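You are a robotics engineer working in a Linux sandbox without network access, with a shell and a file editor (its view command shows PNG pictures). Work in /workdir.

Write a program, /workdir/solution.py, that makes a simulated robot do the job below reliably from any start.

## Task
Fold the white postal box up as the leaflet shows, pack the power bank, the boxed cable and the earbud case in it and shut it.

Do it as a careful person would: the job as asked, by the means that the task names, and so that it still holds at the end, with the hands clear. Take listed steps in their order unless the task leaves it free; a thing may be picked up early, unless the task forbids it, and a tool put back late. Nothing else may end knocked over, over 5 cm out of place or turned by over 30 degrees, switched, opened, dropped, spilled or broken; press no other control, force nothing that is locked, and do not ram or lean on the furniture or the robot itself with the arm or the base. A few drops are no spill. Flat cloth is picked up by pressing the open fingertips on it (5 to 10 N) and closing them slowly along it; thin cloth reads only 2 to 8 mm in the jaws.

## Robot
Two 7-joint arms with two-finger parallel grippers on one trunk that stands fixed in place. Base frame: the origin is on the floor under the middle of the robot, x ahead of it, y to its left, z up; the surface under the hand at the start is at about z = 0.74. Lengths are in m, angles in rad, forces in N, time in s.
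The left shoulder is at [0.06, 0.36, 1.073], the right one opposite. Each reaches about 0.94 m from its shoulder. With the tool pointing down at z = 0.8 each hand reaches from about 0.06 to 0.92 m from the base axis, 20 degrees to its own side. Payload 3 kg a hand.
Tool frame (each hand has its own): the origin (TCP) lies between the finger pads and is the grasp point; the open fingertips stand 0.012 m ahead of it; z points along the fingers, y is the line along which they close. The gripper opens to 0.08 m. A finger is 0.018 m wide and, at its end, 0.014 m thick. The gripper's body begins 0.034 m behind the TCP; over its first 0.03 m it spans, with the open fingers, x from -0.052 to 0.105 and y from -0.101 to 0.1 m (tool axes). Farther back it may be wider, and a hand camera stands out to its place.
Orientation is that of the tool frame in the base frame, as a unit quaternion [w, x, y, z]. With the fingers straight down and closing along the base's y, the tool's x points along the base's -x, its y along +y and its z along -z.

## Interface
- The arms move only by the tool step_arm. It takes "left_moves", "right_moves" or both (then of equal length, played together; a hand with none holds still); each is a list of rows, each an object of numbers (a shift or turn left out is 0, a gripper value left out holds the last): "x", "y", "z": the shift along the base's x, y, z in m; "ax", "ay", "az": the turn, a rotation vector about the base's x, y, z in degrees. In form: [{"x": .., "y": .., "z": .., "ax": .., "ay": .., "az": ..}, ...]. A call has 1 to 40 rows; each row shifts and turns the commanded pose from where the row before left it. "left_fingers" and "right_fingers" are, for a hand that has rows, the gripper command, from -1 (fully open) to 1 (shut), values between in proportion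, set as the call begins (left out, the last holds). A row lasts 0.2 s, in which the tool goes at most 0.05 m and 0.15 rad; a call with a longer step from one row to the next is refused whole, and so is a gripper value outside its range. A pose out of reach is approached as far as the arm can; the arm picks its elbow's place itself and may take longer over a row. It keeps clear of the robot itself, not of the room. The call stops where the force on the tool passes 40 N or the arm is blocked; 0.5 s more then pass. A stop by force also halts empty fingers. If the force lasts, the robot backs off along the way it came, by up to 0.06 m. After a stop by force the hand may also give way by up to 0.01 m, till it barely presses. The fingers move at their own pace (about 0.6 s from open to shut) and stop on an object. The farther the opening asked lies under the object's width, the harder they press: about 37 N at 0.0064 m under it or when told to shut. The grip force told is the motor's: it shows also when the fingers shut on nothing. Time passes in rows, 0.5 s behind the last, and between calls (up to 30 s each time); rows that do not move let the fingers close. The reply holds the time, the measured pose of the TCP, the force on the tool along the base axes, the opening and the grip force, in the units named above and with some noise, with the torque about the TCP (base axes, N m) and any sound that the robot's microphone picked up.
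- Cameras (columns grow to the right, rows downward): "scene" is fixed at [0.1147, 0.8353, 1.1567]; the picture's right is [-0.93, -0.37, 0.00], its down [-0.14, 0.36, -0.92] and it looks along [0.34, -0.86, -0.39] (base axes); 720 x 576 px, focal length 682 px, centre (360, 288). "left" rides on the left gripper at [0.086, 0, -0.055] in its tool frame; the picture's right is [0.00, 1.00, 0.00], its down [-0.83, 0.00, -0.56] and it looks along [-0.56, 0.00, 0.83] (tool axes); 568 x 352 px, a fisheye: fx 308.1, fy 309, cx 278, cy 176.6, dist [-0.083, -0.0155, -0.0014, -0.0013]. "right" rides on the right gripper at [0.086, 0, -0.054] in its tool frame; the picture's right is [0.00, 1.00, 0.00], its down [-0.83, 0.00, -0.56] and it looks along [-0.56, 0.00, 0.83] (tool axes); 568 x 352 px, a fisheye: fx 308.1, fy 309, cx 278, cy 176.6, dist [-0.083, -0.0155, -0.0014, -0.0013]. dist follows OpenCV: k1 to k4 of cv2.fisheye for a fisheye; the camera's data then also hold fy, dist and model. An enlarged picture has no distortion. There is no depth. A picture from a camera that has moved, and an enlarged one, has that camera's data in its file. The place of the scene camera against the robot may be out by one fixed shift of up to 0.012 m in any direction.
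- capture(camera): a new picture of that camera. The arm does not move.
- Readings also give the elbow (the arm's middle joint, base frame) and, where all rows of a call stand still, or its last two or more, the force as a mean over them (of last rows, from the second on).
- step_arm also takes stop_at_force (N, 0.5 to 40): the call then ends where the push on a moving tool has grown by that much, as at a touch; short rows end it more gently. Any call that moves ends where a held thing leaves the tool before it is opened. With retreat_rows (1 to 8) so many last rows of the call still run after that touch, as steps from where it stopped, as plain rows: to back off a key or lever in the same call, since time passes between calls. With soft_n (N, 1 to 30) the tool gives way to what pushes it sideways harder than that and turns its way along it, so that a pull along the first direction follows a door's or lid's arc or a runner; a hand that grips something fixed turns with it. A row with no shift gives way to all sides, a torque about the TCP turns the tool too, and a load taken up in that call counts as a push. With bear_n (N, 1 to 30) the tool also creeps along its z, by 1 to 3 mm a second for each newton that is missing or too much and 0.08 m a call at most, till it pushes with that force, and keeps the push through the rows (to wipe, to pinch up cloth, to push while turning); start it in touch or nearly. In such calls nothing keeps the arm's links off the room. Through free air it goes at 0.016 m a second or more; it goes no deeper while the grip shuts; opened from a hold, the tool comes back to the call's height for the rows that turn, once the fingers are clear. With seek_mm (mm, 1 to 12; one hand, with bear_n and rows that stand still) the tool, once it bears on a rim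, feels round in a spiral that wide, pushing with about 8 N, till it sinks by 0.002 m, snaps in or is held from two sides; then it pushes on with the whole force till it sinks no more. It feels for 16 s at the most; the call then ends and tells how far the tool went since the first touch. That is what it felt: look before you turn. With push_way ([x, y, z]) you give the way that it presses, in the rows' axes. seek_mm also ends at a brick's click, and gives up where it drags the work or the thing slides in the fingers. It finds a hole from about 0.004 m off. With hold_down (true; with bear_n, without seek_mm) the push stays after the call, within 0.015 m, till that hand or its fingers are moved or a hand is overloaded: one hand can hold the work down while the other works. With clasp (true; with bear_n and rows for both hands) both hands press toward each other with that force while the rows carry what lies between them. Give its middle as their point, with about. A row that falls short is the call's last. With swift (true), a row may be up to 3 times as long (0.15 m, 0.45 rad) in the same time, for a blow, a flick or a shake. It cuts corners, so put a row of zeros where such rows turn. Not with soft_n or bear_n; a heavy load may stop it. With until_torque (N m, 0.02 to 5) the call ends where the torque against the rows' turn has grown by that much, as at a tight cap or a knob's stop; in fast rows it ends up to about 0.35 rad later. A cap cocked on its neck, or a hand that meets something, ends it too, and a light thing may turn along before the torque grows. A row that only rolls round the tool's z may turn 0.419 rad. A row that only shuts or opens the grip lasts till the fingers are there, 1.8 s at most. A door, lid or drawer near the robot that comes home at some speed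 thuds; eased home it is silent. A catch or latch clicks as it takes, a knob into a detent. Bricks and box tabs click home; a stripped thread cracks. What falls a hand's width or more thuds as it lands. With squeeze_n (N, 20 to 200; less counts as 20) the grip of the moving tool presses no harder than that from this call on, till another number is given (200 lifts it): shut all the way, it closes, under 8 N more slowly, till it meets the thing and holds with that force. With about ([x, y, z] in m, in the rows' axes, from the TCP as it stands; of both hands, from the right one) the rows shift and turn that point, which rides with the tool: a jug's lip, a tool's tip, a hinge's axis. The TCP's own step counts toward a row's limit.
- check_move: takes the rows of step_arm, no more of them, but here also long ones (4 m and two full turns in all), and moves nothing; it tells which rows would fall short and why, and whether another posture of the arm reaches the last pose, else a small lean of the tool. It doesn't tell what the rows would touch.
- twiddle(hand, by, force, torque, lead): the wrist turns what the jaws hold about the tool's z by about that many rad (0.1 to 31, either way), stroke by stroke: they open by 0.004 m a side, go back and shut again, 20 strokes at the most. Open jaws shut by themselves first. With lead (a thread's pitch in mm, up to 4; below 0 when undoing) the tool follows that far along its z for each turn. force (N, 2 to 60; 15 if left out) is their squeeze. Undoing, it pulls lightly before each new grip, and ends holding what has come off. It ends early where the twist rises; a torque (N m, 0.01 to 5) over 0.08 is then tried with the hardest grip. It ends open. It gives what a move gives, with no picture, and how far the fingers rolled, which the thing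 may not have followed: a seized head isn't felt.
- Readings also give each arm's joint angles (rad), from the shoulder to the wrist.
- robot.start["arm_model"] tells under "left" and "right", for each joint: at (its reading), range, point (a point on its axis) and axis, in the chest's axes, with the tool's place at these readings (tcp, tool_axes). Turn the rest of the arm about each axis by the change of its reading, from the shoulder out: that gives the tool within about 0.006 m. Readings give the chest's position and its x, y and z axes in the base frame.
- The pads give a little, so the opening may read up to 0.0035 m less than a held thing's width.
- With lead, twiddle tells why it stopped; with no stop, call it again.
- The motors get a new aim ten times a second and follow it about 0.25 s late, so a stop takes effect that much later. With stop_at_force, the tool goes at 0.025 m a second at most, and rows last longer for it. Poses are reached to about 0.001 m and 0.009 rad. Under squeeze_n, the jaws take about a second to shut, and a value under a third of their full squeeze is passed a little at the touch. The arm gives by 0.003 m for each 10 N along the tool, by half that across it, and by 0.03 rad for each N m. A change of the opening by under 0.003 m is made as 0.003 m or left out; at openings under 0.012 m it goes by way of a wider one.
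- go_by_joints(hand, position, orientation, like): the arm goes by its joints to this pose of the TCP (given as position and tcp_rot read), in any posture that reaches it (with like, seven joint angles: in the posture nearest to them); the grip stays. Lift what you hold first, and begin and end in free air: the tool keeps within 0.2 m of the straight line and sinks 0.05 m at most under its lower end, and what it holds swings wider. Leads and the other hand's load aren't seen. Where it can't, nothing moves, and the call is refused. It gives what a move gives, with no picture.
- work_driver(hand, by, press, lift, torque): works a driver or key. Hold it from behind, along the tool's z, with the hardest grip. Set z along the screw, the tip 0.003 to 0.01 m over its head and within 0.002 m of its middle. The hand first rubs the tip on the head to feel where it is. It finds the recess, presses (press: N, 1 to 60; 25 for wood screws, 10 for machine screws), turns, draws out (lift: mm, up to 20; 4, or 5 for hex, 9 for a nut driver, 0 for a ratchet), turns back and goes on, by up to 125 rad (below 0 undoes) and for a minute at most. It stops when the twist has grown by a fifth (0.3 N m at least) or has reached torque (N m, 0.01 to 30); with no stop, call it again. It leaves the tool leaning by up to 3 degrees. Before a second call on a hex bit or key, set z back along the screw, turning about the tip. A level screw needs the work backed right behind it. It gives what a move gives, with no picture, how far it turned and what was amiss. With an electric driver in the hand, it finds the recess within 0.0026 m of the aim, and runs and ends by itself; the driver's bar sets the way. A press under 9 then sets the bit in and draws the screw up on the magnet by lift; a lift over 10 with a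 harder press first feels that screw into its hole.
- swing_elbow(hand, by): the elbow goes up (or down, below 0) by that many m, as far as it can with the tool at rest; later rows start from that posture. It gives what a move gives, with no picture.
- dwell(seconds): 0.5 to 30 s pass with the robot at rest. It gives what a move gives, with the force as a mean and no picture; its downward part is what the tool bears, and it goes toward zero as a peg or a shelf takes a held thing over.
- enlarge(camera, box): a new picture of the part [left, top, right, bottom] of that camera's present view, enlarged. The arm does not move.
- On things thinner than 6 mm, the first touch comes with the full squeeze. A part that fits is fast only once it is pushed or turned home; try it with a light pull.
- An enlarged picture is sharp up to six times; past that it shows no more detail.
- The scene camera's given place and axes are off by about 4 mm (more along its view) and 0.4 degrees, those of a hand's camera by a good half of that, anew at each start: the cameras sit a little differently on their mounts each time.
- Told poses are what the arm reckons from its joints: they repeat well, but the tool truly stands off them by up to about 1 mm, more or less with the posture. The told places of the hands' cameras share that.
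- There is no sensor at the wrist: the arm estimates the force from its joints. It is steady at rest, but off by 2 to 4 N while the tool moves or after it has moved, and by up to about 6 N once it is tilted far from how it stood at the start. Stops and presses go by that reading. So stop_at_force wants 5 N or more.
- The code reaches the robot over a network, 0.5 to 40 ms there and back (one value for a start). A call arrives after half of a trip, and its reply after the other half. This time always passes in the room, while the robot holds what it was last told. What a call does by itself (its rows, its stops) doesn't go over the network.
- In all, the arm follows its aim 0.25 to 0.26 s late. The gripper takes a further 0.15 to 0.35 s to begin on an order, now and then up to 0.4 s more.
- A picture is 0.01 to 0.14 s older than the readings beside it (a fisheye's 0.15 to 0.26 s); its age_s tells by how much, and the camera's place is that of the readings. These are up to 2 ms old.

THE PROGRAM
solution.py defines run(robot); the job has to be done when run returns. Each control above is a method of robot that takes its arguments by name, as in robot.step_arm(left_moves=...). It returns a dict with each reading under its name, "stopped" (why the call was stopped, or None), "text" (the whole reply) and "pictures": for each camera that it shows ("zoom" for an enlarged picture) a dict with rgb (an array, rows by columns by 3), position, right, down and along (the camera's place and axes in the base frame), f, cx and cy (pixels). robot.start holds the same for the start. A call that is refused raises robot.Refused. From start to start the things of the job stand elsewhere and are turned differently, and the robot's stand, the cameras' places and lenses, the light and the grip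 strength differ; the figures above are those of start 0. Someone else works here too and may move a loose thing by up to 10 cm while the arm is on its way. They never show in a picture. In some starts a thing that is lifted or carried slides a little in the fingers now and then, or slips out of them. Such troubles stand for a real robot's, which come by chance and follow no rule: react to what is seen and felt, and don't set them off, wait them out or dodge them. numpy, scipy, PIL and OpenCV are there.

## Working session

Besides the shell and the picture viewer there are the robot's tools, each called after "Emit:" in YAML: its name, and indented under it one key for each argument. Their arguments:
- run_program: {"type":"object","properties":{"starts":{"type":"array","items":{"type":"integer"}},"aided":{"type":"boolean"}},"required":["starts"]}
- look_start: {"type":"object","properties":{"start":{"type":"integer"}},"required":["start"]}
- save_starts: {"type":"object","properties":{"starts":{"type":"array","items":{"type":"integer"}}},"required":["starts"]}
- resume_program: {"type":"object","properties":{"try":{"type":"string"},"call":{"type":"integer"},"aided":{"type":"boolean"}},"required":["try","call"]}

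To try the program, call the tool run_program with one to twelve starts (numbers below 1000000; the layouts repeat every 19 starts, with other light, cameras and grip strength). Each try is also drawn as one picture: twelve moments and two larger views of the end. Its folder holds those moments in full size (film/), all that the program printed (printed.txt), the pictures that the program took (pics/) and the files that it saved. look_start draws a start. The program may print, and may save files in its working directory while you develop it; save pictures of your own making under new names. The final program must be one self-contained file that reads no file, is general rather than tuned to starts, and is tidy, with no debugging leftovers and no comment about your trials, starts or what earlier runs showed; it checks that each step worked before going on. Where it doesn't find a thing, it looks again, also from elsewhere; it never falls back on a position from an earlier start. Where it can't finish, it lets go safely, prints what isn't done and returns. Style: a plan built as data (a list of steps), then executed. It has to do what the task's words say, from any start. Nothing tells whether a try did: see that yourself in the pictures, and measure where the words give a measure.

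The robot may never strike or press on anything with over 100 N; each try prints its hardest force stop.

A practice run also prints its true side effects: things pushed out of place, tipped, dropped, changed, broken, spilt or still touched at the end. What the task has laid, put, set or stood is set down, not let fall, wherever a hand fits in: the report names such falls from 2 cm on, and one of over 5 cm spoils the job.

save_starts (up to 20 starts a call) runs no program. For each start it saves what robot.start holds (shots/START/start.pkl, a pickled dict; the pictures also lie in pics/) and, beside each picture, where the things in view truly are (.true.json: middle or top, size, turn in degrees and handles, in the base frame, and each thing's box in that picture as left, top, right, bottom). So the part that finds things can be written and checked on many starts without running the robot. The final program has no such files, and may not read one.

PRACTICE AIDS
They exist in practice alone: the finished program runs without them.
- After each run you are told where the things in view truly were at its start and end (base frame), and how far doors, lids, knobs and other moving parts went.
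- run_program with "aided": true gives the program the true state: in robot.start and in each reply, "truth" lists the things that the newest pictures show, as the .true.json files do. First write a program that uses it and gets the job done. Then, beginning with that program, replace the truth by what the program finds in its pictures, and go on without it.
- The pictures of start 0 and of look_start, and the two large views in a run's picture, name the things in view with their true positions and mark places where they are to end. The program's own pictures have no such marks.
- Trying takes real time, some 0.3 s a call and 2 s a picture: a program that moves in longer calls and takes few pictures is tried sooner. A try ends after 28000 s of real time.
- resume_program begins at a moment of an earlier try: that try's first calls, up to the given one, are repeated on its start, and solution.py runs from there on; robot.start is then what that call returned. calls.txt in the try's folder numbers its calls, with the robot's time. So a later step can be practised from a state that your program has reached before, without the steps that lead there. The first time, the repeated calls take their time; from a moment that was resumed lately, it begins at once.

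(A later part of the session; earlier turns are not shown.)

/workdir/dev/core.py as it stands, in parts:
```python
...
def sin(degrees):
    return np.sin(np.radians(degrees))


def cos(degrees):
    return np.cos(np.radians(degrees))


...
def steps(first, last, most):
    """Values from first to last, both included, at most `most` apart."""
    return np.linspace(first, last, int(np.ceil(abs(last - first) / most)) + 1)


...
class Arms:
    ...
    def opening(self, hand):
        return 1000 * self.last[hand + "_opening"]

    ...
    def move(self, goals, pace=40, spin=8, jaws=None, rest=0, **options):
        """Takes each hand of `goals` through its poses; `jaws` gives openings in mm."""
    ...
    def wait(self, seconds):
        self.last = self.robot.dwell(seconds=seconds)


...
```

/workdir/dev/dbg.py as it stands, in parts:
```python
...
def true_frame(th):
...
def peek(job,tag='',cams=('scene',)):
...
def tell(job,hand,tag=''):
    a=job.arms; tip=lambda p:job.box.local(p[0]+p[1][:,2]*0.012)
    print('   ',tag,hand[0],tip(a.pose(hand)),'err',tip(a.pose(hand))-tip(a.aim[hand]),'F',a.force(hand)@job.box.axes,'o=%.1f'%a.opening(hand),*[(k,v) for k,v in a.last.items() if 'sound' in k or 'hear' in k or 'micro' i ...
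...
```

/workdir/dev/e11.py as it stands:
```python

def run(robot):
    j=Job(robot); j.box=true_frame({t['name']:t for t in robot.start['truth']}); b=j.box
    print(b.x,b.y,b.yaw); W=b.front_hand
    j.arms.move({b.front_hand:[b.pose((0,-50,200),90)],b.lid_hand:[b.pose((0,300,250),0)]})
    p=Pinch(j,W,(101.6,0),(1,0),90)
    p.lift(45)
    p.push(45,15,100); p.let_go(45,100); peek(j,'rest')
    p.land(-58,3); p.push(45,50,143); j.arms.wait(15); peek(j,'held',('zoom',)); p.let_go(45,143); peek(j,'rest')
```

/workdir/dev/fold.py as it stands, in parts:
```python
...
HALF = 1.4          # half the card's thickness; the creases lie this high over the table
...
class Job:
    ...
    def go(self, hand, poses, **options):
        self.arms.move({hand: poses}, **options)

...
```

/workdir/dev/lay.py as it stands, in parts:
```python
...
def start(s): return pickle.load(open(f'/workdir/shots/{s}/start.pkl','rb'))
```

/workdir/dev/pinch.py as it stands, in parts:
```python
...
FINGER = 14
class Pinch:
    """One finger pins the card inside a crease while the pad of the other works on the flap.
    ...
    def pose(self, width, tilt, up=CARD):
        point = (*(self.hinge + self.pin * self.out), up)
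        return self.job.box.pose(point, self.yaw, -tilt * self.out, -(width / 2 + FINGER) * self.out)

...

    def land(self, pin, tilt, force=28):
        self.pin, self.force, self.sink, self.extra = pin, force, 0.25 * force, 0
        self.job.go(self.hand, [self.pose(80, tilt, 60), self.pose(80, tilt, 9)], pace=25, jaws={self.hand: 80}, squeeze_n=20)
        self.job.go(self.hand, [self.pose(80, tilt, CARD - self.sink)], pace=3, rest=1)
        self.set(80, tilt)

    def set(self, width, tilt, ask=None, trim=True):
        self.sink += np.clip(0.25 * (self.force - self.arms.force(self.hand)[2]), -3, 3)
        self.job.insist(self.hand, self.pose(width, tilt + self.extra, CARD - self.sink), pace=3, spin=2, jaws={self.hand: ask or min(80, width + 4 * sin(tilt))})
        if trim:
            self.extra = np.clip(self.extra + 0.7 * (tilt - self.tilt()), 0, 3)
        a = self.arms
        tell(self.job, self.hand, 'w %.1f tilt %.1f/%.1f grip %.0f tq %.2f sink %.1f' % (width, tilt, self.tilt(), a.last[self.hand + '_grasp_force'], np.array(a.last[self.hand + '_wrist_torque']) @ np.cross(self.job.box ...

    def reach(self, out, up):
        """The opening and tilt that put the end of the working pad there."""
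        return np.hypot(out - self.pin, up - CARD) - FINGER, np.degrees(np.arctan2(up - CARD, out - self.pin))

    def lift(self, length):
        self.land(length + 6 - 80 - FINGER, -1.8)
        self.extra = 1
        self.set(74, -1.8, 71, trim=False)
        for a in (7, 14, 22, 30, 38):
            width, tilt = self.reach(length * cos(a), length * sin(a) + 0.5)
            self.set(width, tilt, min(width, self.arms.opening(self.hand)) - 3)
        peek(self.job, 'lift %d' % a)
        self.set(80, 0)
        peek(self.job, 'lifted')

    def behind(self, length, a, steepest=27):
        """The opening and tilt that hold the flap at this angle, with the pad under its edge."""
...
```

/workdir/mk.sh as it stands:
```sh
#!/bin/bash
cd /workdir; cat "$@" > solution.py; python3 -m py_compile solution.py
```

```bash
cd /workdir && cat runs/032_start5/printed.txt | cut -c1-170 | head -31 | tail -24
```

```text
    w 68.5 tilt 17.9/18.1 grip 13 tq -0.98 sink 17.9 r [107.5   0.6  15.8] err [ 3.4  0.6 14.8] F [ 1.6 -4.8 26.1] o=68.8
  ## lift 38 t=16 (array([1.9, 0.4, 1. ]), 2.0, 0) rside=34
    w 80.0 tilt 0.0/-0.7 grip 2 tq -1.55 sink 18.3 r [113.6   1.3   2.2] err [ 1.   1.3 16.4] F [-6.6 -6.3 32.4] o=79.9
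  ## lifted t=18 (array([-0. ,  1.5,  1. ]), 2.0, 0) rside=12
    w 72.7 tilt -0.7/-0.3 grip 2 tq -1.36 sink 17.2 r [110.6   1.3   2.7] err [ 1.6  1.3 16.1] F [-4.4 -4.1 29.6] o=73.4
  ## push 15 t=20 (array([1. , 1.4, 1. ]), 2.0, 0) rside=12
    w 71.4 tilt 4.0/4.2 grip 0 tq -1.47 sink 16.8 r [110.4   1.5   5.9] err [ 2.3  1.5 15.1] F [-3.3 -6.2 27.8] o=72.7
    w 69.6 tilt 8.6/8.4 grip 7 tq -1.59 sink 16.9 r [109.5   1.5   8.6] err [ 2.9  1.5 14.2] F [ 3.8 -3.5 25. ] o=71.6
    w 67.1 tilt 13.2/13.4 grip 7 tq -1.10 sink 17.6 r [108.    1.3  12. ] err [ 3.4  1.3 14.7] F [ 3.1 -5.5 25.1] o=70.6
  ## push 43 t=23 (array([1. , 1.4, 1. ]), 2.0, 0) rside=27
    w 64.1 tilt 17.6/18.0 grip 15 tq -0.78 sink 18.4 r [106.1   1.5  15.7] err [ 4.   1.5 16.2] F [ 3.5 -5.2 29. ] o=68.4
    w 60.5 tilt 21.9/22.4 grip 11 tq -0.76 sink 18.1 r [104.1   1.7  18.7] err [ 4.8  1.7 16.7] F [ 5.5 -3.5 30.1] o=66.2
    w 56.4 tilt 26.0/26.8 grip 14 tq -0.41 sink 17.6 r [101.5   1.8  22. ] err [ 5.2  1.8 17.8] F [ 5.8 -5.7 34.7] o=63.0
  ## push 71 t=26 (array([1. , 1.4, 1. ]), 2.0, 0) rside=54
    w 51.0 tilt 26.8/28.3 grip 17 tq -0.09 sink 15.9 r [101.4   2.   22.8] err [ 7.6  2.  18. ] F [12.2 -1.7 34.4] o=60.1
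   !! the arm stopped: stopped in row 1 (right hand): the force on the tool passed its limit at 40 N (the readings are from after the stop); the commanded pose is now the
    w 44.7 tilt 27.0/27.3 grip 0 tq -0.66 sink 14.3 r [96.4  1.7 17.3] err [ 5.4  1.7 12.4] F [ 6.7  0.4 23.8] o=45.0
    w 37.7 tilt 26.8/27.3 grip 0 tq -0.45 sink 15.4 r [93.8  1.8 15.6] err [ 5.9  1.8 13.4] F [ 8.6  0.9 27. ] o=37.4
  ## push 100 t=32 (array([-6. ,  2.7,  1. ]), 2.0, 0) rside=26
    w 47.1 tilt 26.7/27.0 grip 0 tq -0.87 sink 15.6 r [97.4  1.7 17.7] err [ 5.3  1.7 13.6] F [ 6.7  0.5 30.3] o=47.2
    w 55.3 tilt 27.0/26.7 grip 0 tq -0.54 sink 15.0 r [100.1   1.7  19.2] err [ 4.4  1.7 12.5] F [ 4.9  1.2 24.7] o=55.1
    w 61.0 tilt 21.3/21.4 grip 0 tq -0.83 sink 15.9 r [103.7   1.7  16.7] err [ 3.7  1.7 13.4] F [ 1.3 -2.5 28.6] o=60.5
    w 65.7 tilt 15.4/14.9 grip 0 tq -1.02 sink 15.7 r [107.2   1.8  12.7] err [ 3.5  1.8 13. ] F [ 0.5 -1.8 24.9] o=65.5
    w 69.3 tilt 9.2/8.8 grip 0 tq -1.42 sink 16.5 r [109.9   2.2   8.7] err [ 3.3  2.2 14.2] F [ 0.7 -1.2 28.2] o=69.8
```

```bash
cd /workdir && python3 - <<'EOF'
s=open('dev/pinch.py').read()
i=s.index('    def lift'); 
s=s[:i]+'''    def behind(self, length, a, below, steepest=27):
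        """The opening and tilt that hold the flap at this angle, the pad's end `below` its edge."""
        edge_out, edge_up = length * cos(a) + HALF * sin(a), HALF + length * sin(a) - HALF * cos(a)
        up = max(edge_up - below * (1 if a < 90 else sin(a)), 0.5)
        while True:
            face = ((up - HALF) * cos(a) + HALF) / sin(a) if a > 60 else 0
            out = edge_out
            for _ in range(3):
                width, tilt = self.reach(out, up)
                out = edge_out + (edge_up - up) * sin(tilt) / cos(tilt)
                out = max(out, face) if a > 60 else out
            if tilt <= steepest:
                return width, tilt
            up -= 0.5

    def carry(self, length, first, last, below):
        for a in steps(first, last, 8 if last < 80 else 10):
            width, tilt = self.behind(length, a, below)
            self.set(width, tilt, min(width, self.arms.opening(self.hand)) - 3 if a < 90 else width)
            if a > 30: peek(self.job, 'carry %d' % a)

    def fold(self, length):
        self.land(length + 6 - 80 - FINGER, -1.8)
        self.extra = 1
        self.carry(length, 0, 38, -0.5)
        self.set(80, -1); peek(self.job, 'rest')
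        self.carry(length, 12, 68, 8.5)
        self.set(80, 3); peek(self.job, 'rest')
        self.carry(length, 31, 105, 15)

    def let_go(self, length, last, below):
        for a in steps(last, 0.5 * last - 15, 25)[1:]:
            self.set(*self.behind(length, a, below))
        width, tilt = self.behind(length, a, below)
        self.job.go(self.hand, [self.pose(width, tilt, 10)], pace=8)
        self.job.go(self.hand, [self.pose(width + 10, tilt, 30), self.pose(width + 10, tilt / 2, 60)], pace=15, jaws={self.hand: min(80, width + 10)})
'''
s=s.replace("0.25 * force, 0","0.4 * force, 0").replace("0.25 * (self.force","0.35 * (self.force").replace("force=28","force=26")
open('dev/pinch.py','w').write(s)
open('dev/e11.py','w').write('''
def run(robot):
    j=Job(robot); j.box=true_frame({t['name']:t for t in robot.start['truth']}); b=j.box
    print(b.x,b.y,b.yaw); W=b.front_hand
    j.arms.move({b.front_hand:[b.pose((0,-50,200),90)],b.lid_hand:[b.pose((0,300,250),0)]})
    p=Pinch(j,W,(101.6,0),(1,0),90)
    p.fold(45); p.let_go(45,105,15); peek(j,'rest')
    p.land(-58,5); p.carry(45,52,143,12); j.arms.wait(15); peek(j,'held',('zoom',)); p.let_go(45,143,12); peek(j,'rest')
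''')
EOF
./mk.sh dev/core.py dev/dbg.py dev/fold.py dev/pinch.py dev/e11.py
cat > pr.sh <<'EOF'
#!/bin/bash
d=$(ls -d /workdir/runs/* | tail -1); echo $d; sed -e 's/array(//; s/\]), /] /; s/  */ /g' $d/printed.txt | cut -c1-${W:-150} | head -${1:-60} | tail -n +${2:-1}
EOF
chmod +x pr.sh
```

```text
(no output)
```

Emit:
run_program:
  starts: [5]
  aided: true

```text
start 5: the program ran to its end; ended at 92 s after 88 calls; force stops 1, the hardest at 40 N; side effects: none; picture: runs/033_start5/film.png
truly, at the start (base frame, m): white postal box middle [0.451, 0.046, 0.741], turned 2.0 degrees; power bank middle [0.5, 0.49, 0.75], turned 94.0 degrees; white postal box inside top [0.451, 0.047, 0.743], turned 2.0 degrees; boxed cable middle [0.575, -0.237, 0.75], turned 54.0 degrees; earbud case middle [0.457, -0.36, 0.75], turned -166.0 degrees; white postal box right lid wing middle [0.558, 0.246, 0.741], turned to 0.0 degrees (shut 90.0, open 0.0); box leaflet middle [0.844, 0.251, 0.873], turned -95.0 degrees; white postal box inner wall middle [0.457, -0.105, 0.741], turned to 0.0 degrees (shut 90.0, open 0.0); white postal box right back ear middle [0.572, 0.149, 0.741], turned to 0.0 degrees (shut 90.0, open 0.0); white postal box wall top middle [0.456, -0.079, 0.741], turned to -0.0 degrees (shut 90.0, open 0.0); white postal box right front ear middle [0.579, -0.052, 0.741], turned to -0.0 degrees (shut 90.0, open 0.0); white postal box front wall middle [0.455, -0.054, 0.741], turned to -0.0 degrees (shut 90.0, open 0.0); white postal box lid middle [0.444, 0.239, 0.741], turned to 0.0 degrees (shut 90.0, open 0.0); white postal box lid flap middle [0.441, 0.328, 0.741], turned to 0.0 degrees (shut 90.0, open 0.0); white postal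 box back wall middle [0.448, 0.145, 0.741], turned to -0.0 degrees (shut 90.0, open 0.0); white postal box right side middle [0.575, 0.05, 0.741], turned to 0.0 degrees (shut 90.0, open 0.0)
truly, at the end (base frame, m): white postal box middle [0.418, 0.048, 0.742], turned 0.0 degrees; power bank middle [0.5, 0.49, 0.75], turned 94.0 degrees; white postal box inside top [0.418, 0.05, 0.743], turned 0.0 degrees; boxed cable middle [0.575, -0.237, 0.75], turned 54.0 degrees; earbud case middle [0.457, -0.36, 0.75], turned -166.0 degrees; white postal box right side middle [0.54, 0.049, 0.753], turned to 29.9 degrees (shut 90.0, open 0.0); white postal box right back ear middle [0.539, 0.147, 0.753], turned to 0.0 degrees (shut 90.0, open 0.0); white postal box right front ear middle [0.54, -0.053, 0.753], turned to 0.0 degrees (shut 90.0, open 0.0); white postal box back wall middle [0.418, 0.147, 0.741], turned to -0.0 degrees (shut 90.0, open 0.0); white postal box front wall middle [0.419, -0.051, 0.742], turned to 0.3 degrees (shut 90.0, open 0.0); white postal box wall top middle [0.419, -0.077, 0.742], turned to -0.0 degrees (shut 90.0, open 0.0); white postal box right lid wing middle [0.532, 0.245, 0.742], turned to 0.0 degrees (shut 90.0, open 0.0); white postal box inner wall middle [0.419, -0.102, 0.742], turned to -0.0 degrees (shut 90.0, open 0.0); white postal box lid middle [0.417, 0.241, 0.742], turned to 0.0 degrees (shut 90.0, open 0.0); white postal box lid flap middle [0.417, 0.331, 0.742], turned to 0.0 degrees (shut 90.0, open 0.0); white postal box left side middle [0.294, 0.047, 0.742], turned to 0.1 degrees (shut 90.0, open 0.0)
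truly, parts that move: white postal box right lid wing turns from 90 (shut) to 0 (open) degrees: 0 at the start, 0 to 0 on the way, 0 at the end; white postal box inner wall turns from 90 (shut) to 0 (open) degrees: 0 at the start, 0 to 0 on the way, -0 at the end; white postal box right back ear turns from 90 (shut) to 0 (open) degrees: 0 at the start, 0 to 0 on the way, 0 at the end; white postal box wall top turns from 90 (shut) to 0 (open) degrees: -0 at the start, -0 to -0 on the way, -0 at the end; white postal box right front ear turns from 90 (shut) to 0 (open) degrees: -0 at the start, -0 to -0 on the way, 0 at the end; white postal box front wall turns from 90 (shut) to 0 (open) degrees: -0 at the start, -0 to 0.4 on the way, 0.3 at the end; white postal box lid turns from 90 (shut) to 0 (open) degrees: 0 at the start, -0.1 to 0 on the way, 0 at the end; white postal box lid flap turns from 90 (shut) to 0 (open) degrees: 0 at the start, 0 to 0 on the way, 0 at the end
array([-29. ,   3.5,   1. ]), 1.0, 0) rside=30
    w 74.3 tilt 16.7/16.6 grip 0 tq -1.07 sink 15.2 r [94.   1.  14.9] err [ 1.7  1.  11.8] F [-0.8 -3.  24.4] o=70.9
  ## carry 61 t=57 (array([-29. ,   3.5,   1. ]), 1.0, 0) rside=30
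    w 69.9 tilt 19.8/20.1 grip 0 tq -1.02 sink 15.8 r [91.7  1.2 16.6] err [ 2.4  1.2 12.2] F [-1.  -4.5 26.6] o=65.5
  ## carry 70 t=58 (array([-28. ,   3.4,   1. ]), 1.0, 0) rside=30
    w 64.9 tilt 22.8/23.1 grip 0 tq -0.71 sink 15.6 r [88.9  1.1 17.8] err [ 2.8  1.1 11.9] F [ 1.  -3.3 25.2] o=60.1
  ## carry 79 t=59 (array([-27. ,   3.4,   1. ]), 1.0, 0) rside=30
    w 59.4 tilt 25.4/25.8 grip 0 tq -0.85 sink 15.9 r [86.1  1.3 18.4] err [ 3.3  1.3 12.2] F [ 4.  -2.9 26.6] o=54.4
  ## carry 88 t=61 (array([-27. ,   3.4,   1. ]), 1.0, 0) rside=30
    w 53.3 tilt 27.0/27.2 grip 0 tq -0.53 sink 15.6 r [85.4  1.  19.1] err [ 5.7  1.  13.3] F [ 8.2 -2.3 27.6] o=53.6
  ## carry 97 t=62 (array([-27. ,   3.4,   1. ]), 1.0, 0) rside=30
    w 46.3 tilt 26.7/27.3 grip 0 tq -0.29 sink 15.1 r [81.9  0.8 17.4] err [ 5.2  0.8 12.9] F [ 9.6 -3.2 25.6] o=46.1
  ## carry 106 t=63 (array([-27. ,   3.4,   1. ]), 1.0, 0) rside=30
    w 39.1 tilt 26.8/26.9 grip 0 tq -0.68 sink 15.2 r [78.1  1.3 15.1] err [ 4.6  1.3 12.4] F [ 6.8 -2.2 25.3] o=36.7
  ## carry 115 t=65 (array([-27. ,   3.4,   1. ]), 1.0, 0) rside=30
    w 34.7 tilt 26.9/26.9 grip 0 tq -0.49 sink 15.5 r [76.5  1.2 14.1] err [ 5.   1.2 12.6] F [ 6.4 -1.6 25.4] o=32.4
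  ## carry 124 t=66 (array([-26. ,   3.4,   1. ]), 1.0, 0) rside=30
    w 30.2 tilt 26.7/27.2 grip 0 tq -0.21 sink 15.7 r [74.6  1.2 13.3] err [ 5.   1.2 13.1] F [ 7.8 -2.7 26.1] o=27.7
  ## carry 133 t=68 (array([-26. ,   3.4,   1. ]), 1.0, 0) rside=30
    w 25.3 tilt 26.6/26.8 grip 0 tq -0.33 sink 15.6 r [72.1  1.3 11.9] err [ 4.7  1.3 12.8] F [ 7.2 -0.3 27.7] o=22.3
  ## carry 143 t=69 (array([-26. ,   3.4,   1. ]), 1.0, 0) rside=30
  ## held t=84 (array([-26. ,   3.4,   1. ]), 1.0, 0) rside=30
    w 36.4 tilt 26.5/26.6 grip 0 tq -0.42 sink 15.1 r [76.5  1.4 14.7] err [ 4.1  1.4 12.5] F [ 6.7 -0.8 25.3] o=36.0
    w 51.5 tilt 26.6/26.0 grip 0 tq -0.71 sink 15.3 r [81.1  1.2 17.8] err [ 1.9  1.2 12.5] F [ 1.6 -0.7 25.9] o=51.5
    w 65.6 tilt 22.4/22.1 grip 0 tq -1.24 sink 15.3 r [88.   1.7 18.3] err [ 1.3  1.7 12.6] F [-1.1 -1.5 26.7] o=66.2
    w 76.3 tilt 15.0/14.3 grip 0 tq -1.22 sink 15.1 r [93.5  2.  13.8] err [-0.3  2.  12. ] F [-4.6 -2.3 23.5] o=77.0
  ## rest t=92 (array([-33. ,   3.6,   2. ]), 0.0, 0) rside=30
```

```bash
cd /workdir && ./pr.sh 48
```

```text
/workdir/runs/033_start5
0.451077624807255 0.045550736176194484 2.0141324223966377
 w 80.0 tilt -1.8/-1.6 grip 0 tq -0.37 sink 10.7 r [113.4 -0.2 1.8] err [ 0.9 -0.2 11.4] F [-9.9 -7.1 25.2] o=79.9
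 w 74.0 tilt -1.5/-1.5 grip 8 tq -0.98 sink 11.0 r [111.9 0.2 1.6] err [ 2.3 0.2 10.2] F [-2.7 -5.6 21.7] o=73.1
 w 73.8 tilt 2.4/2.4 grip 10 tq -1.03 sink 12.5 r [111.8 0.1 4.3] err [ 2.4 0.1 11. ] F [-0.7 -3.2 20.4] o=72.7
 w 73.3 tilt 6.3/5.6 grip 8 tq -1.34 sink 14.5 r [111.2 0.5 6.9] err [ 2.4 0.5 12.1] F [ 0.3 -6.1 22.3] o=72.4
 w 72.3 tilt 10.2/9.8 grip 9 tq -1.17 sink 15.8 r [110.2 0.4 9.6] err [ 2.5 0.4 12.4] F [-0.5 -4.3 21.1] o=71.6
 w 70.9 tilt 14.1/14.5 grip 0 tq -1.21 sink 17.5 r [108.1 0.3 12.7] err [ 1.9 0.3 13.8] F [-1.4 -7.5 26. ] o=67.3
 ## carry 30 t=15 ([2.9, 0.3, 1. ] 2.0, 0) rside=5
 w 69.2 tilt 18.0/18.1 grip 0 tq -0.99 sink 17.5 r [105.8 0.7 14.6] err [ 1.4 0.7 13.1] F [-1.1 -4.9 24.6] o=63.4
 ## carry 38 t=16 ([2.9, 0.3, 1. ] 2.0, 0) rside=5
 w 80.0 tilt -1.0/-1.4 grip 0 tq -1.33 sink 18.0 r [114. 1.3 1.6] err [ 1.4 1.3 16.4] F [-7.5 -8.5 33.9] o=79.9
 ## rest t=19 ([1. , 1.4, 1. ] 2.0, 0) rside=5
 w 73.1 tilt -1.3/-0.9 grip 9 tq -1.30 sink 15.2 r [111.3 1.2 2.2] err [ 2.2 1.2 14.2] F [-0.7 -4.5 27.4] o=72.7
 w 72.3 tilt 2.8/2.9 grip 10 tq -1.09 sink 14.7 r [111.3 1.5 5. ] err [ 2.6 1.5 13.3] F [ 0.1 -0.6 24.3] o=72.4
 w 71.0 tilt 6.8/6.7 grip 15 tq -1.12 sink 15.3 r [110.6 1.5 7.5] err [ 3. 1.5 13.1] F [ 1.6 -1.8 23. ] o=71.6
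 w 69.3 tilt 10.7/10.9 grip 15 tq -1.05 sink 16.4 r [109.5 1.4 10.4] err [ 3.3 1.4 13.9] F [ 2.7 -2.5 20.6] o=70.6
 ## carry 36 t=23 ([2. , 1.4, 1. ] 2.0, 0) rside=26
 w 67.1 tilt 14.5/14.5 grip 16 tq -0.91 sink 18.2 r [108.4 1.6 13.1] err [ 4. 1.6 15.7] F [ 6.1 -1.3 25.7] o=69.1
 ## carry 44 t=24 ([2. , 1.4, 1. ] 2.0, 0) rside=32
 w 64.6 tilt 18.3/19.0 grip 18 tq -0.99 sink 18.3 r [106.5 1.7 16.8] err [ 4.3 1.7 16.8] F [ 4.2 -3.7 30.8] o=66.6
 ## carry 52 t=25 ([2. , 1.4, 1. ] 2.0, 0) rside=42
 w 61.7 tilt 22.0/22.8 grip 16 tq -0.45 sink 16.7 r [105.3 2. 19.6] err [ 5.4 2. 16.2] F [ 7.9 -0.6 28.2] o=63.0
 ## carry 60 t=26 ([2. , 1.4, 1. ] 2.0, 0) rside=49
 w 58.3 tilt 25.6/26.3 grip 13 tq -0.37 sink 15.9 r [103.6 1.9 21.4] err [ 6.1 1.9 15.8] F [11.5 -1.3 28. ] o=60.1
 ## carry 68 t=28 ([2. , 1.4, 1. ] 2.0, 0) rside=55
 w 80.0 tilt 3.0/1.1 grip 0 tq -1.17 sink 15.2 r [111.5 2.6 3.7] err [-1. 2.6 13.3] F [-8.9 -1.3 25.1] o=79.9
 ## rest t=31 ([-5. , 2.6, 1. ] 2.0, 0) rside=24
 w 69.5 tilt 3.8/3.8 grip 4 tq -1.08 sink 15.5 r [107.4 2.7 5.4] err [ 0.2 2.7 13.7] F [-3.1 -1.5 26. ] o=67.7
 ## carry 31 t=32 ([-2. , 2.5, 1. ] 2.0, 0) rside=25
 w 67.2 tilt 8.2/8.2 grip 6 tq -1.13 sink 15.5 r [106.7 2.9 8.3] err [ 1.1 2.9 13.1] F [-2.4 -1.3 24.8] o=66.2
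 ## carry 40 t=33 ([-2. , 2.5, 1. ] 2.0, 0) rside=32
 w 64.4 tilt 12.4/12.8 grip 10 tq -1.00 sink 15.9 r [105.3 2.9 11.2] err [ 1.9 2.9 13.3] F [-0.6 -3.5 24.5] o=63.7
 ## carry 49 t=34 ([-2. , 2.5, 1. ] 2.0, 0) rside=41
 w 61.1 tilt 16.5/16.9 grip 10 tq -0.72 sink 16.5 r [103.5 2.7 14.2] err [ 2.4 2.7 14.3] F [ 0.7 -2.9 26.7] o=61.2
 ## carry 58 t=36 ([-2. , 2.5, 1. ] 2.0, 0) rside=49
 w 57.1 tilt 20.4/20.9 grip 13 tq -0.45 sink 16.2 r [101.2 3.1 17.2] err [ 2.9 3.1 15.1] F [ 3.2 -0.9 26.6] o=57.6
 ## carry 68 t=36 ([-2. , 2.5, 1. ] 2.0, 0) rside=58
 w 52.7 tilt 24.1/25.1 grip 13 tq 0.06 sink 16.0 r [98.9 3.1 19.4] err [ 3.6 3.1 15.8] F [ 2.9 -0.1 29.6] o=53.6
 ## carry 77 t=38 ([-2. , 2.5, 1. ] 2.0, 0) rside=66
 w 47.5 tilt 27.0/27.7 grip 13 tq -0.01 sink 14.7 r [97.2 3.2 20.4] err [ 4.9 3.2 15.2] F [ 8.7 -0.9 29. ] o=47.9
 ## carry 86 t=40 ([-7. , 2.7, 1. ] 2.0, 0) rside=68
 w 40.7 tilt 26.7/27.7 grip 13 tq -0.08 sink 13.7 r [95.4 2.5 19.7] err [ 6.1 2.5 15.1] F [11.4 0.5 28.1] o=43.9
 ## carry 95 t=41 ([-12. , 1.9, 1. ] 2.0, 0) rside=65
 !! the arm stopped: stopped in row 2 (right hand): the force on the tool passed its limit at 40 N (the readings are from after the stop); the command
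 w 33.5 tilt 26.8/27.3 grip 0 tq -0.10 sink 13.0 r [91.1 2.1 14.9] err [ 5. 2.1 11.2] F [ 9.2 0.4 23.1] o=33.1
 ## carry 105 t=44 ([-25. , 3.3, 1. ] 1.0, 0) rside=32
 w 49.9 tilt 26.0/25.6 grip 0 tq -0.51 sink 14.0 r [95.3 2.5 17.4] err [ 1.7 2.5 11.5] F [ 2.1 -0.2 23.1] o=49.7
 w 60.6 tilt 17.1/16.7 grip 0 tq -1.07 sink 15.0 r [101.6 2.8 13.2] err [ 0.8 2.8 12.2] F [ 0.3 -1.2 25. ] o=60.8
```

```bash
cd /workdir && python3 - <<'EOF'
s=open('dev/pinch.py').read()
i=s.index('    def carry'); 
s=s[:i]+'''    def carry(self, last):
        """Squeezes the flap's edge and tilts the hand, so that the pad takes the edge up by friction."""
        opening, reached = lambda: self.arms.opening(self.hand), -2
        for _ in range(4):
            ask = opening() - 4.5
            self.set(ask + 2, -1.5, ask)
            if opening() > ask + 1.5:
                break
        for tilt in steps(-1.5, last, 4)[1:]:
            ask = opening() - 4.5
            self.set(opening() - tilt / 12, tilt, ask)
            if self.arms.last[self.hand + "_grasp_force"] < 3:
                break
            reached = tilt
        peek(self.job, 'carried')
        for width, tilt in np.linspace((opening(), tilt), (79, -1.5), 5)[1:]:
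            self.set(width, tilt)
        peek(self.job, 'rest')
        return reached

    def push(self, length, first, last, below):
        for a in steps(first, last, 10):
            width, tilt = self.behind(length, a, below)
            self.set(width, tilt, width - 2)
            peek(self.job, 'push %d' % a)

    def fold(self, length):
        self.land(length + 6 - 80 - FINGER, -1.8)
        self.extra = 1
        self.carry(18)
        for _ in range(3):
            if self.carry(28) > 23:
                break
        self.push(length, 28, 110, 21)

    def let_go(self, length, last, below):
        for a in steps(last, 0.5 * last - 15, 12)[1:]:
            self.set(*self.behind(length, a, below))
        width, tilt = self.behind(length, a, below)
        self.job.go(self.hand, [self.pose(width, tilt, 10)], pace=8)
        self.job.go(self.hand, [self.pose(width + 10, tilt, 30), self.pose(width + 10, tilt / 2, 60)], pace=15, jaws={self.hand: min(80, width + 10)})
'''
s=s.replace("tell(self.job, self.hand, 'w","if self.job.loud: tell(self.job, self.hand, 'w")
open('dev/pinch.py','w').write(s)
open('dev/e11.py','w').write('''
def run(robot):
    j=Job(robot); j.box=true_frame({t['name']:t for t in robot.start['truth']}); b=j.box
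    print(b.x,b.y,b.yaw); W=b.front_hand
    j.arms.move({b.front_hand:[b.pose((0,-50,200),90)],b.lid_hand:[b.pose((0,300,250),0)]})
    p=Pinch(j,W,(101.6,0),(1,0),90); j.loud=True
    p.fold(45); j.loud=False; p.let_go(45,110,21); peek(j,'rest')
    p.land(-58,5); p.push(45,52,143,17); j.loud=True; p.set(*p.behind(45,143,17)); j.loud=False; j.arms.wait(15); peek(j,'held',('zoom',)); p.let_go(45,143,17); peek(j,'rest')
''')
EOF
./mk.sh dev/core.py dev/dbg.py dev/fold.py dev/pinch.py dev/e11.py
```

```text
(no output)
```

Emit:
run_program:
  starts: [5]
  aided: true

```text
start 5: the program ran to its end; ended at 117 s after 104 calls; force stops 3, the hardest at 40 N; side effects: none; picture: runs/034_start5/film.png
truly, at the start (base frame, m): white postal box middle [0.451, 0.046, 0.741], turned 2.0 degrees; power bank middle [0.5, 0.49, 0.75], turned 94.0 degrees; white postal box inside top [0.451, 0.047, 0.743], turned 2.0 degrees; boxed cable middle [0.575, -0.237, 0.75], turned 54.0 degrees; earbud case middle [0.457, -0.36, 0.75], turned -166.0 degrees; white postal box right lid wing middle [0.558, 0.246, 0.741], turned to 0.0 degrees (shut 90.0, open 0.0); box leaflet middle [0.844, 0.251, 0.873], turned -95.0 degrees; white postal box inner wall middle [0.457, -0.105, 0.741], turned to 0.0 degrees (shut 90.0, open 0.0); white postal box right back ear middle [0.572, 0.149, 0.741], turned to 0.0 degrees (shut 90.0, open 0.0); white postal box wall top middle [0.456, -0.079, 0.741], turned to -0.0 degrees (shut 90.0, open 0.0); white postal box right front ear middle [0.579, -0.052, 0.741], turned to -0.0 degrees (shut 90.0, open 0.0); white postal box front wall middle [0.455, -0.054, 0.741], turned to -0.0 degrees (shut 90.0, open 0.0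); white postal box lid middle [0.444, 0.239, 0.741], turned to 0.0 degrees (shut 90.0, open 0.0); white postal box lid flap middle [0.441, 0.328, 0.741], turned to 0.0 degrees (shut 90.0, open 0.0); white postal box back wall middle [0.448, 0.145, 0.741], turned to -0.0 degrees (shut 90.0, open 0.0); white postal box right side middle [0.575, 0.05, 0.741], turned to 0.0 degrees (shut 90.0, open 0.0)
truly, at the end (base frame, m): white postal box middle [0.405, 0.047, 0.742], turned 2.0 degrees; power bank middle [0.5, 0.49, 0.75], turned 94.0 degrees; white postal box inside top [0.405, 0.049, 0.743], turned 2.0 degrees; boxed cable middle [0.575, -0.237, 0.75], turned 54.0 degrees; earbud case middle [0.457, -0.36, 0.75], turned -166.0 degrees; white postal box right side middle [0.529, 0.052, 0.747], turned to 12.7 degrees (shut 90.0, open 0.0); white postal box right front ear middle [0.532, -0.05, 0.746], turned to 0.0 degrees (shut 90.0, open 0.0); white postal box right back ear middle [0.525, 0.15, 0.746], turned to 0.1 degrees (shut 90.0, open 0.0); white postal box front wall middle [0.409, -0.052, 0.742], turned to 0.1 degrees (shut 90.0, open 0.0); white postal box back wall middle [0.401, 0.146, 0.742], turned to 0.0 degrees (shut 90.0, open 0.0); white postal box wall top middle [0.41, -0.078, 0.742], turned to -0.0 degrees (shut 90.0, open 0.0); white postal box right lid wing middle [0.512, 0.247, 0.742], turned to 0.1 degrees (shut 90.0, open 0.0); white postal box inner wall middle [0.411, -0.103, 0.742], turned to -0.0 degrees (shut 90.0, open 0.0); white postal box lid middle [0.398, 0.24, 0.742], turned to -0.0 degrees (shut 90.0, open 0.0); white postal box lid flap middle [0.395, 0.33, 0.742], turned to 0.0 degrees (shut 90.0, open 0.0); white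 postal box left side middle [0.281, 0.043, 0.742], turned to 0.2 degrees (shut 90.0, open 0.0)
truly, parts that move: white postal box right lid wing turns from 90 (shut) to 0 (open) degrees: 0 at the start, 0 to 0.1 on the way, 0.1 at the end; white postal box inner wall turns from 90 (shut) to 0 (open) degrees: 0 at the start, 0 to 0 on the way, -0 at the end; white postal box right back ear turns from 90 (shut) to 0 (open) degrees: 0 at the start, 0 to 0.1 on the way, 0.1 at the end; white postal box wall top turns from 90 (shut) to 0 (open) degrees: -0 at the start, -0 to -0 on the way, -0 at the end; white postal box right front ear turns from 90 (shut) to 0 (open) degrees: -0 at the start, -0 to -0 on the way, 0 at the end; white postal box front wall turns from 90 (shut) to 0 (open) degrees: -0 at the start, -0 to 0.2 on the way, 0.1 at the end; white postal box lid turns from 90 (shut) to 0 (open) degrees: 0 at the start, -0.1 to 0 on the way, -0 at the end; white postal box lid flap turns from 90 (shut) to 0 (open) degrees: 0 at the start, 0 to 0 on the way, 0 at the end
 tilt 17.7/18.4 grip 14 tq -0.31 sink 17.8 r [101.5   2.6  15.1] err [ 4.5  2.6 17.4] F [ 3.  -1.2 28.9] o=55.1
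  ## push 73 t=47 (array([-5. ,  2.6,  1. ]), 2.0, 0) rside=54
    w 48.0 tilt 20.8/21.0 grip 8 tq -0.24 sink 16.8 r [99.3  2.3 15.8] err [ 5.2  2.3 16.2] F [10.5 -0.8 26. ] o=48.6
  ## push 82 t=49 (array([-11. ,   2.8,   1. ]), 1.0, 0) rside=56
    w 42.5 tilt 23.6/24.3 grip 14 tq -0.04 sink 16.8 r [98.4  2.5 17.8] err [ 7.5  2.5 17.6] F [11.8  1.  31.8] o=45.4
  ## push 91 t=50 (array([-11. ,   2.8,   1. ]), 1.0, 0) rside=61
   !! the arm stopped: stopped in row 2 (right hand): the force on the tool passed its limit at 40 N (the readings are from after the stop); the commanded pose is now the measured one
    w 36.6 tilt 26.3/26.7 grip 2 tq -0.25 sink 14.7 r [93.5  1.7 15.6] err [ 6.   1.7 13.2] F [11.2  0.7 28.6] o=35.6
  ## push 100 t=53 (array([-30.9,   5.5,   1. ]), 0.0, 0) rside=30
   !! the arm stopped: stopped in row 2 (right hand): the force on the tool passed its limit at 40 N (the readings are from after the stop); the commanded pose is now the measured one
    w 29.4 tilt 26.9/27.0 grip 0 tq -0.37 sink 13.8 r [87.9  2.  13. ] err [ 3.7  2.  11.1] F [ 9.9  2.7 30.3] o=25.6
  ## push 110 t=56 (array([-36.9,   4.8,   2. ]), 1.0, 0) rside=16
  ## rest t=66 (array([-46.1,   1.1,   2. ]), 2.0, 0) rside=13
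  ## push 52 t=71 (array([-44.1,   1. ,   1. ]), 2.0, 0) rside=13
  ## push 61 t=73 (array([-44.1,   1. ,   1. ]), 2.0, 0) rside=13
   !! the arm stopped: stopped in row 2 (right hand): the force on the tool passed its limit at 40 N (the readings are from after the stop); the commanded pose is now the measured one
  ## push 70 t=75 (array([-44.,   2.,   1.]), 2.0, 0) rside=13
  ## push 79 t=76 (array([-43.,   2.,   1.]), 2.0, 0) rside=13
  ## push 88 t=77 (array([-42. ,   1.9,   1. ]), 2.0, 0) rside=13
  ## push 97 t=79 (array([-42. ,   1.9,   1. ]), 2.0, 0) rside=13
  ## push 106 t=80 (array([-41. ,   1.9,   1. ]), 2.0, 0) rside=13
  ## push 115 t=82 (array([-41. ,   1.9,   1. ]), 2.0, 0) rside=13
  ## push 124 t=83 (array([-41. ,   1.9,   1. ]), 2.0, 0) rside=13
  ## push 133 t=85 (array([-40. ,   1.9,   1. ]), 2.0, 0) rside=13
  ## push 143 t=86 (array([-40. ,   1.9,   1. ]), 2.0, 0) rside=13
    w 26.1 tilt 24.4/24.8 grip 0 tq -0.62 sink 13.6 r [73.3  1.1 11.7] err [ 5.1  1.1 11.3] F [ 8.1 -2.1 25.4] o=25.2
  ## held t=104 (array([-42. ,   1.9,   1. ]), 3.0, 0) rside=13
  ## rest t=117 (array([-46. ,   3.1,   2. ]), 2.0, 0) rside=13
```

```bash
cd /workdir && ./pr.sh 36
```

```text
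/workdir/runs/034_start5
0.451077624807255 0.045550736176194484 2.0141324223966377
 w 80.0 tilt -1.8/-1.6 grip 0 tq -0.36 sink 10.6 r [113.2 -0.4 1.8] err [ 0.7 -0.4 11.3] F [-9.9 -7.3 25.5] o=79.9
 w 77.4 tilt -1.5/-1.6 grip 3 tq -0.85 sink 10.8 r [112.4 -0. 1.6] err [ 1.1 -0. 10. ] F [-5.9 -4.1 20.5] o=76.3
 w 73.8 tilt -1.5/-1.6 grip 8 tq -0.94 sink 12.7 r [112. 0.2 1.6] err [ 2.5 0.2 11.8] F [-1.9 -5.2 22.6] o=73.4
 w 73.2 tilt 2.4/2.1 grip 15 tq -1.20 sink 13.9 r [111.6 0.3 4.4] err [ 2.5 0.3 12.3] F [-1. -4.6 23.1] o=73.1
 w 72.6 tilt 6.3/6.0 grip 14 tq -1.02 sink 14.9 r [111.4 0.4 6.9] err [ 2.9 0.4 12.2] F [-0.6 -4.5 21.9] o=72.4
 w 71.6 tilt 10.2/10.3 grip 10 tq -1.32 sink 16.3 r [110.5 0.2 10.1] err [ 3.2 0.2 13.5] F [ 1.7 -5.4 25.1] o=71.6
 w 70.4 tilt 14.1/14.2 grip 11 tq -1.27 sink 16.6 r [109.3 0.4 12.9] err [ 3.3 0.4 13.5] F [ 2.7 -5.8 23.8] o=70.6
 w 69.1 tilt 18.0/18.5 grip 9 tq -1.12 sink 17.4 r [107.6 0.6 16.1] err [ 3.2 0.6 14.6] F [ 4. -5.2 26.6] o=68.8
 ## carried t=16 ([1.9, 0.4, 1. ] 2.0, 0) rside=35
 w 71.3 tilt 13.1/12.8 grip 0 tq -1.10 sink 17.2 r [109.5 0.8 11.8] err [ 2.7 0.8 14. ] F [ 0.4 -4.6 25.6] o=70.9
 w 73.9 tilt 8.2/8.2 grip 0 tq -1.27 sink 17.3 r [111. 1.1 8.6] err [ 2.2 1.1 14.7] F [ 0.2 -6.3 26.1] o=73.4
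 w 76.5 tilt 3.4/3.1 grip 0 tq -1.26 sink 17.3 r [113.2 1. 5.1] err [ 2.5 1. 15.3] F [-3.4 -6.9 27. ] o=76.7
 w 79.0 tilt -1.5/-1.5 grip 3 tq -1.26 sink 16.9 r [113. 1.3 1.9] err [ 0.9 1.3 16. ] F [-6.4 -6. 31.6] o=77.0
 ## rest t=21 ([2. , 1.4, 1. ] 2.0, 0) rside=13
 w 74.5 tilt -1.5/-1.2 grip 2 tq -1.27 sink 15.0 r [111.6 1.3 2.3] err [ 1.7 1.3 14.5] F [-1.6 -3.7 25.6] o=72.7
 w 70.2 tilt -1.5/-1.2 grip 12 tq -0.97 sink 15.1 r [111.2 1.2 2.3] err [ 3.5 1.2 14.8] F [ 1.9 -4.2 25.7] o=71.6
 w 71.4 tilt 2.2/2.2 grip 17 tq -1.15 sink 15.2 r [110.8 1.4 4.3] err [ 2.6 1.4 13.9] F [ 0.6 -5.4 26.4] o=70.9
 w 70.4 tilt 5.9/6.0 grip 13 tq -0.89 sink 15.1 r [110.4 1.5 7.1] err [ 3. 1.5 13.4] F [ 0.2 -2.7 23.2] o=69.8
 w 69.0 tilt 9.6/9.3 grip 10 tq -1.34 sink 16.1 r [109.3 1.3 9.3] err [ 3. 1.3 13.6] F [ 3.6 -3.7 23.7] o=69.1
 w 68.0 tilt 13.2/13.4 grip 9 tq -1.05 sink 16.9 r [108.1 1.2 12.2] err [ 3. 1.2 14.3] F [ 3.2 -5.3 24.5] o=67.3
 w 65.9 tilt 16.9/17.3 grip 8 tq -1.25 sink 17.4 r [106.3 1.5 14.5] err [ 3.1 1.5 14.6] F [ 3.6 -3.7 27.5] o=65.2
 w 63.5 tilt 20.6/20.8 grip 8 tq -0.50 sink 16.9 r [104.5 1.6 17.2] err [ 3.3 1.6 14.5] F [ 2.1 -4.3 25.6] o=62.3
 w 60.3 tilt 24.3/24.5 grip 4 tq -0.71 sink 17.0 r [102. 1.5 19.5] err [ 3.4 1.5 15. ] F [ 4.9 -5. 27.1] o=59.4
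 w 57.1 tilt 28.0/28.8 grip 15 tq -0.11 sink 16.6 r [100.1 1.7 23.8] err [ 4.2 1.7 17.2] F [ 5.2 -4.9 31.5] o=59.8
 ## carried t=34 ([-0. , 1.5, 1. ] 2.0, 0) rside=58
 w 64.6 tilt 20.6/20.2 grip 0 tq -0.79 sink 14.7 r [104.7 1.6 16.7] err [ 2.8 1.6 12.3] F [ 4.3 -1. 22.3] o=64.1
 w 69.4 tilt 13.2/12.6 grip 0 tq -1.12 sink 16.0 r [107.8 2.4 11.5] err [ 1.9 2.4 13.2] F [ 0.6 -2.7 22. ] o=69.5
 w 74.2 tilt 5.9/5.2 grip 0 tq -1.23 sink 17.4 r [110.7 2.3 6.6] err [ 1.3 2.3 15.3] F [-0.5 -2.8 25.4] o=74.2
 w 79.0 tilt -1.5/-1.5 grip 2 tq -1.46 sink 17.6 r [113.4 2.3 1.7] err [ 1.3 2.3 16.7] F [-1.9 -3.5 29. ] o=79.9
 ## rest t=39 ([-7. , 2.7, 1. ] 2.0, 0) rside=33
 w 68.8 tilt -1.6/-1.6 grip 2 tq -1.34 sink 16.6 r [108.9 2.3 1.9] err [ 1.9 2.3 15.9] F [-3.2 -2.6 32. ] o=67.7
 ## push 28 t=40 ([-6. , 2.7, 1. ] 2.0, 0) rside=33
 w 66.8 tilt 2.6/2.7 grip 0 tq -1.34 sink 14.5 r [107.5 2.3 4.8] err [ 1.7 2.3 13.3] F [ 1.1 -0.7 23.3] o=64.8
 ## push 37 t=42 ([-6. , 2.7, 1. ] 2.0, 0) rside=33
 w 64.1 tilt 6.7/6.7 grip 0 tq -0.83 sink 15.4 r [105.9 2.4 7. ] err [ 1.6 2.4 13.2] F [-0.6 -0.3 22.1] o=61.6
```

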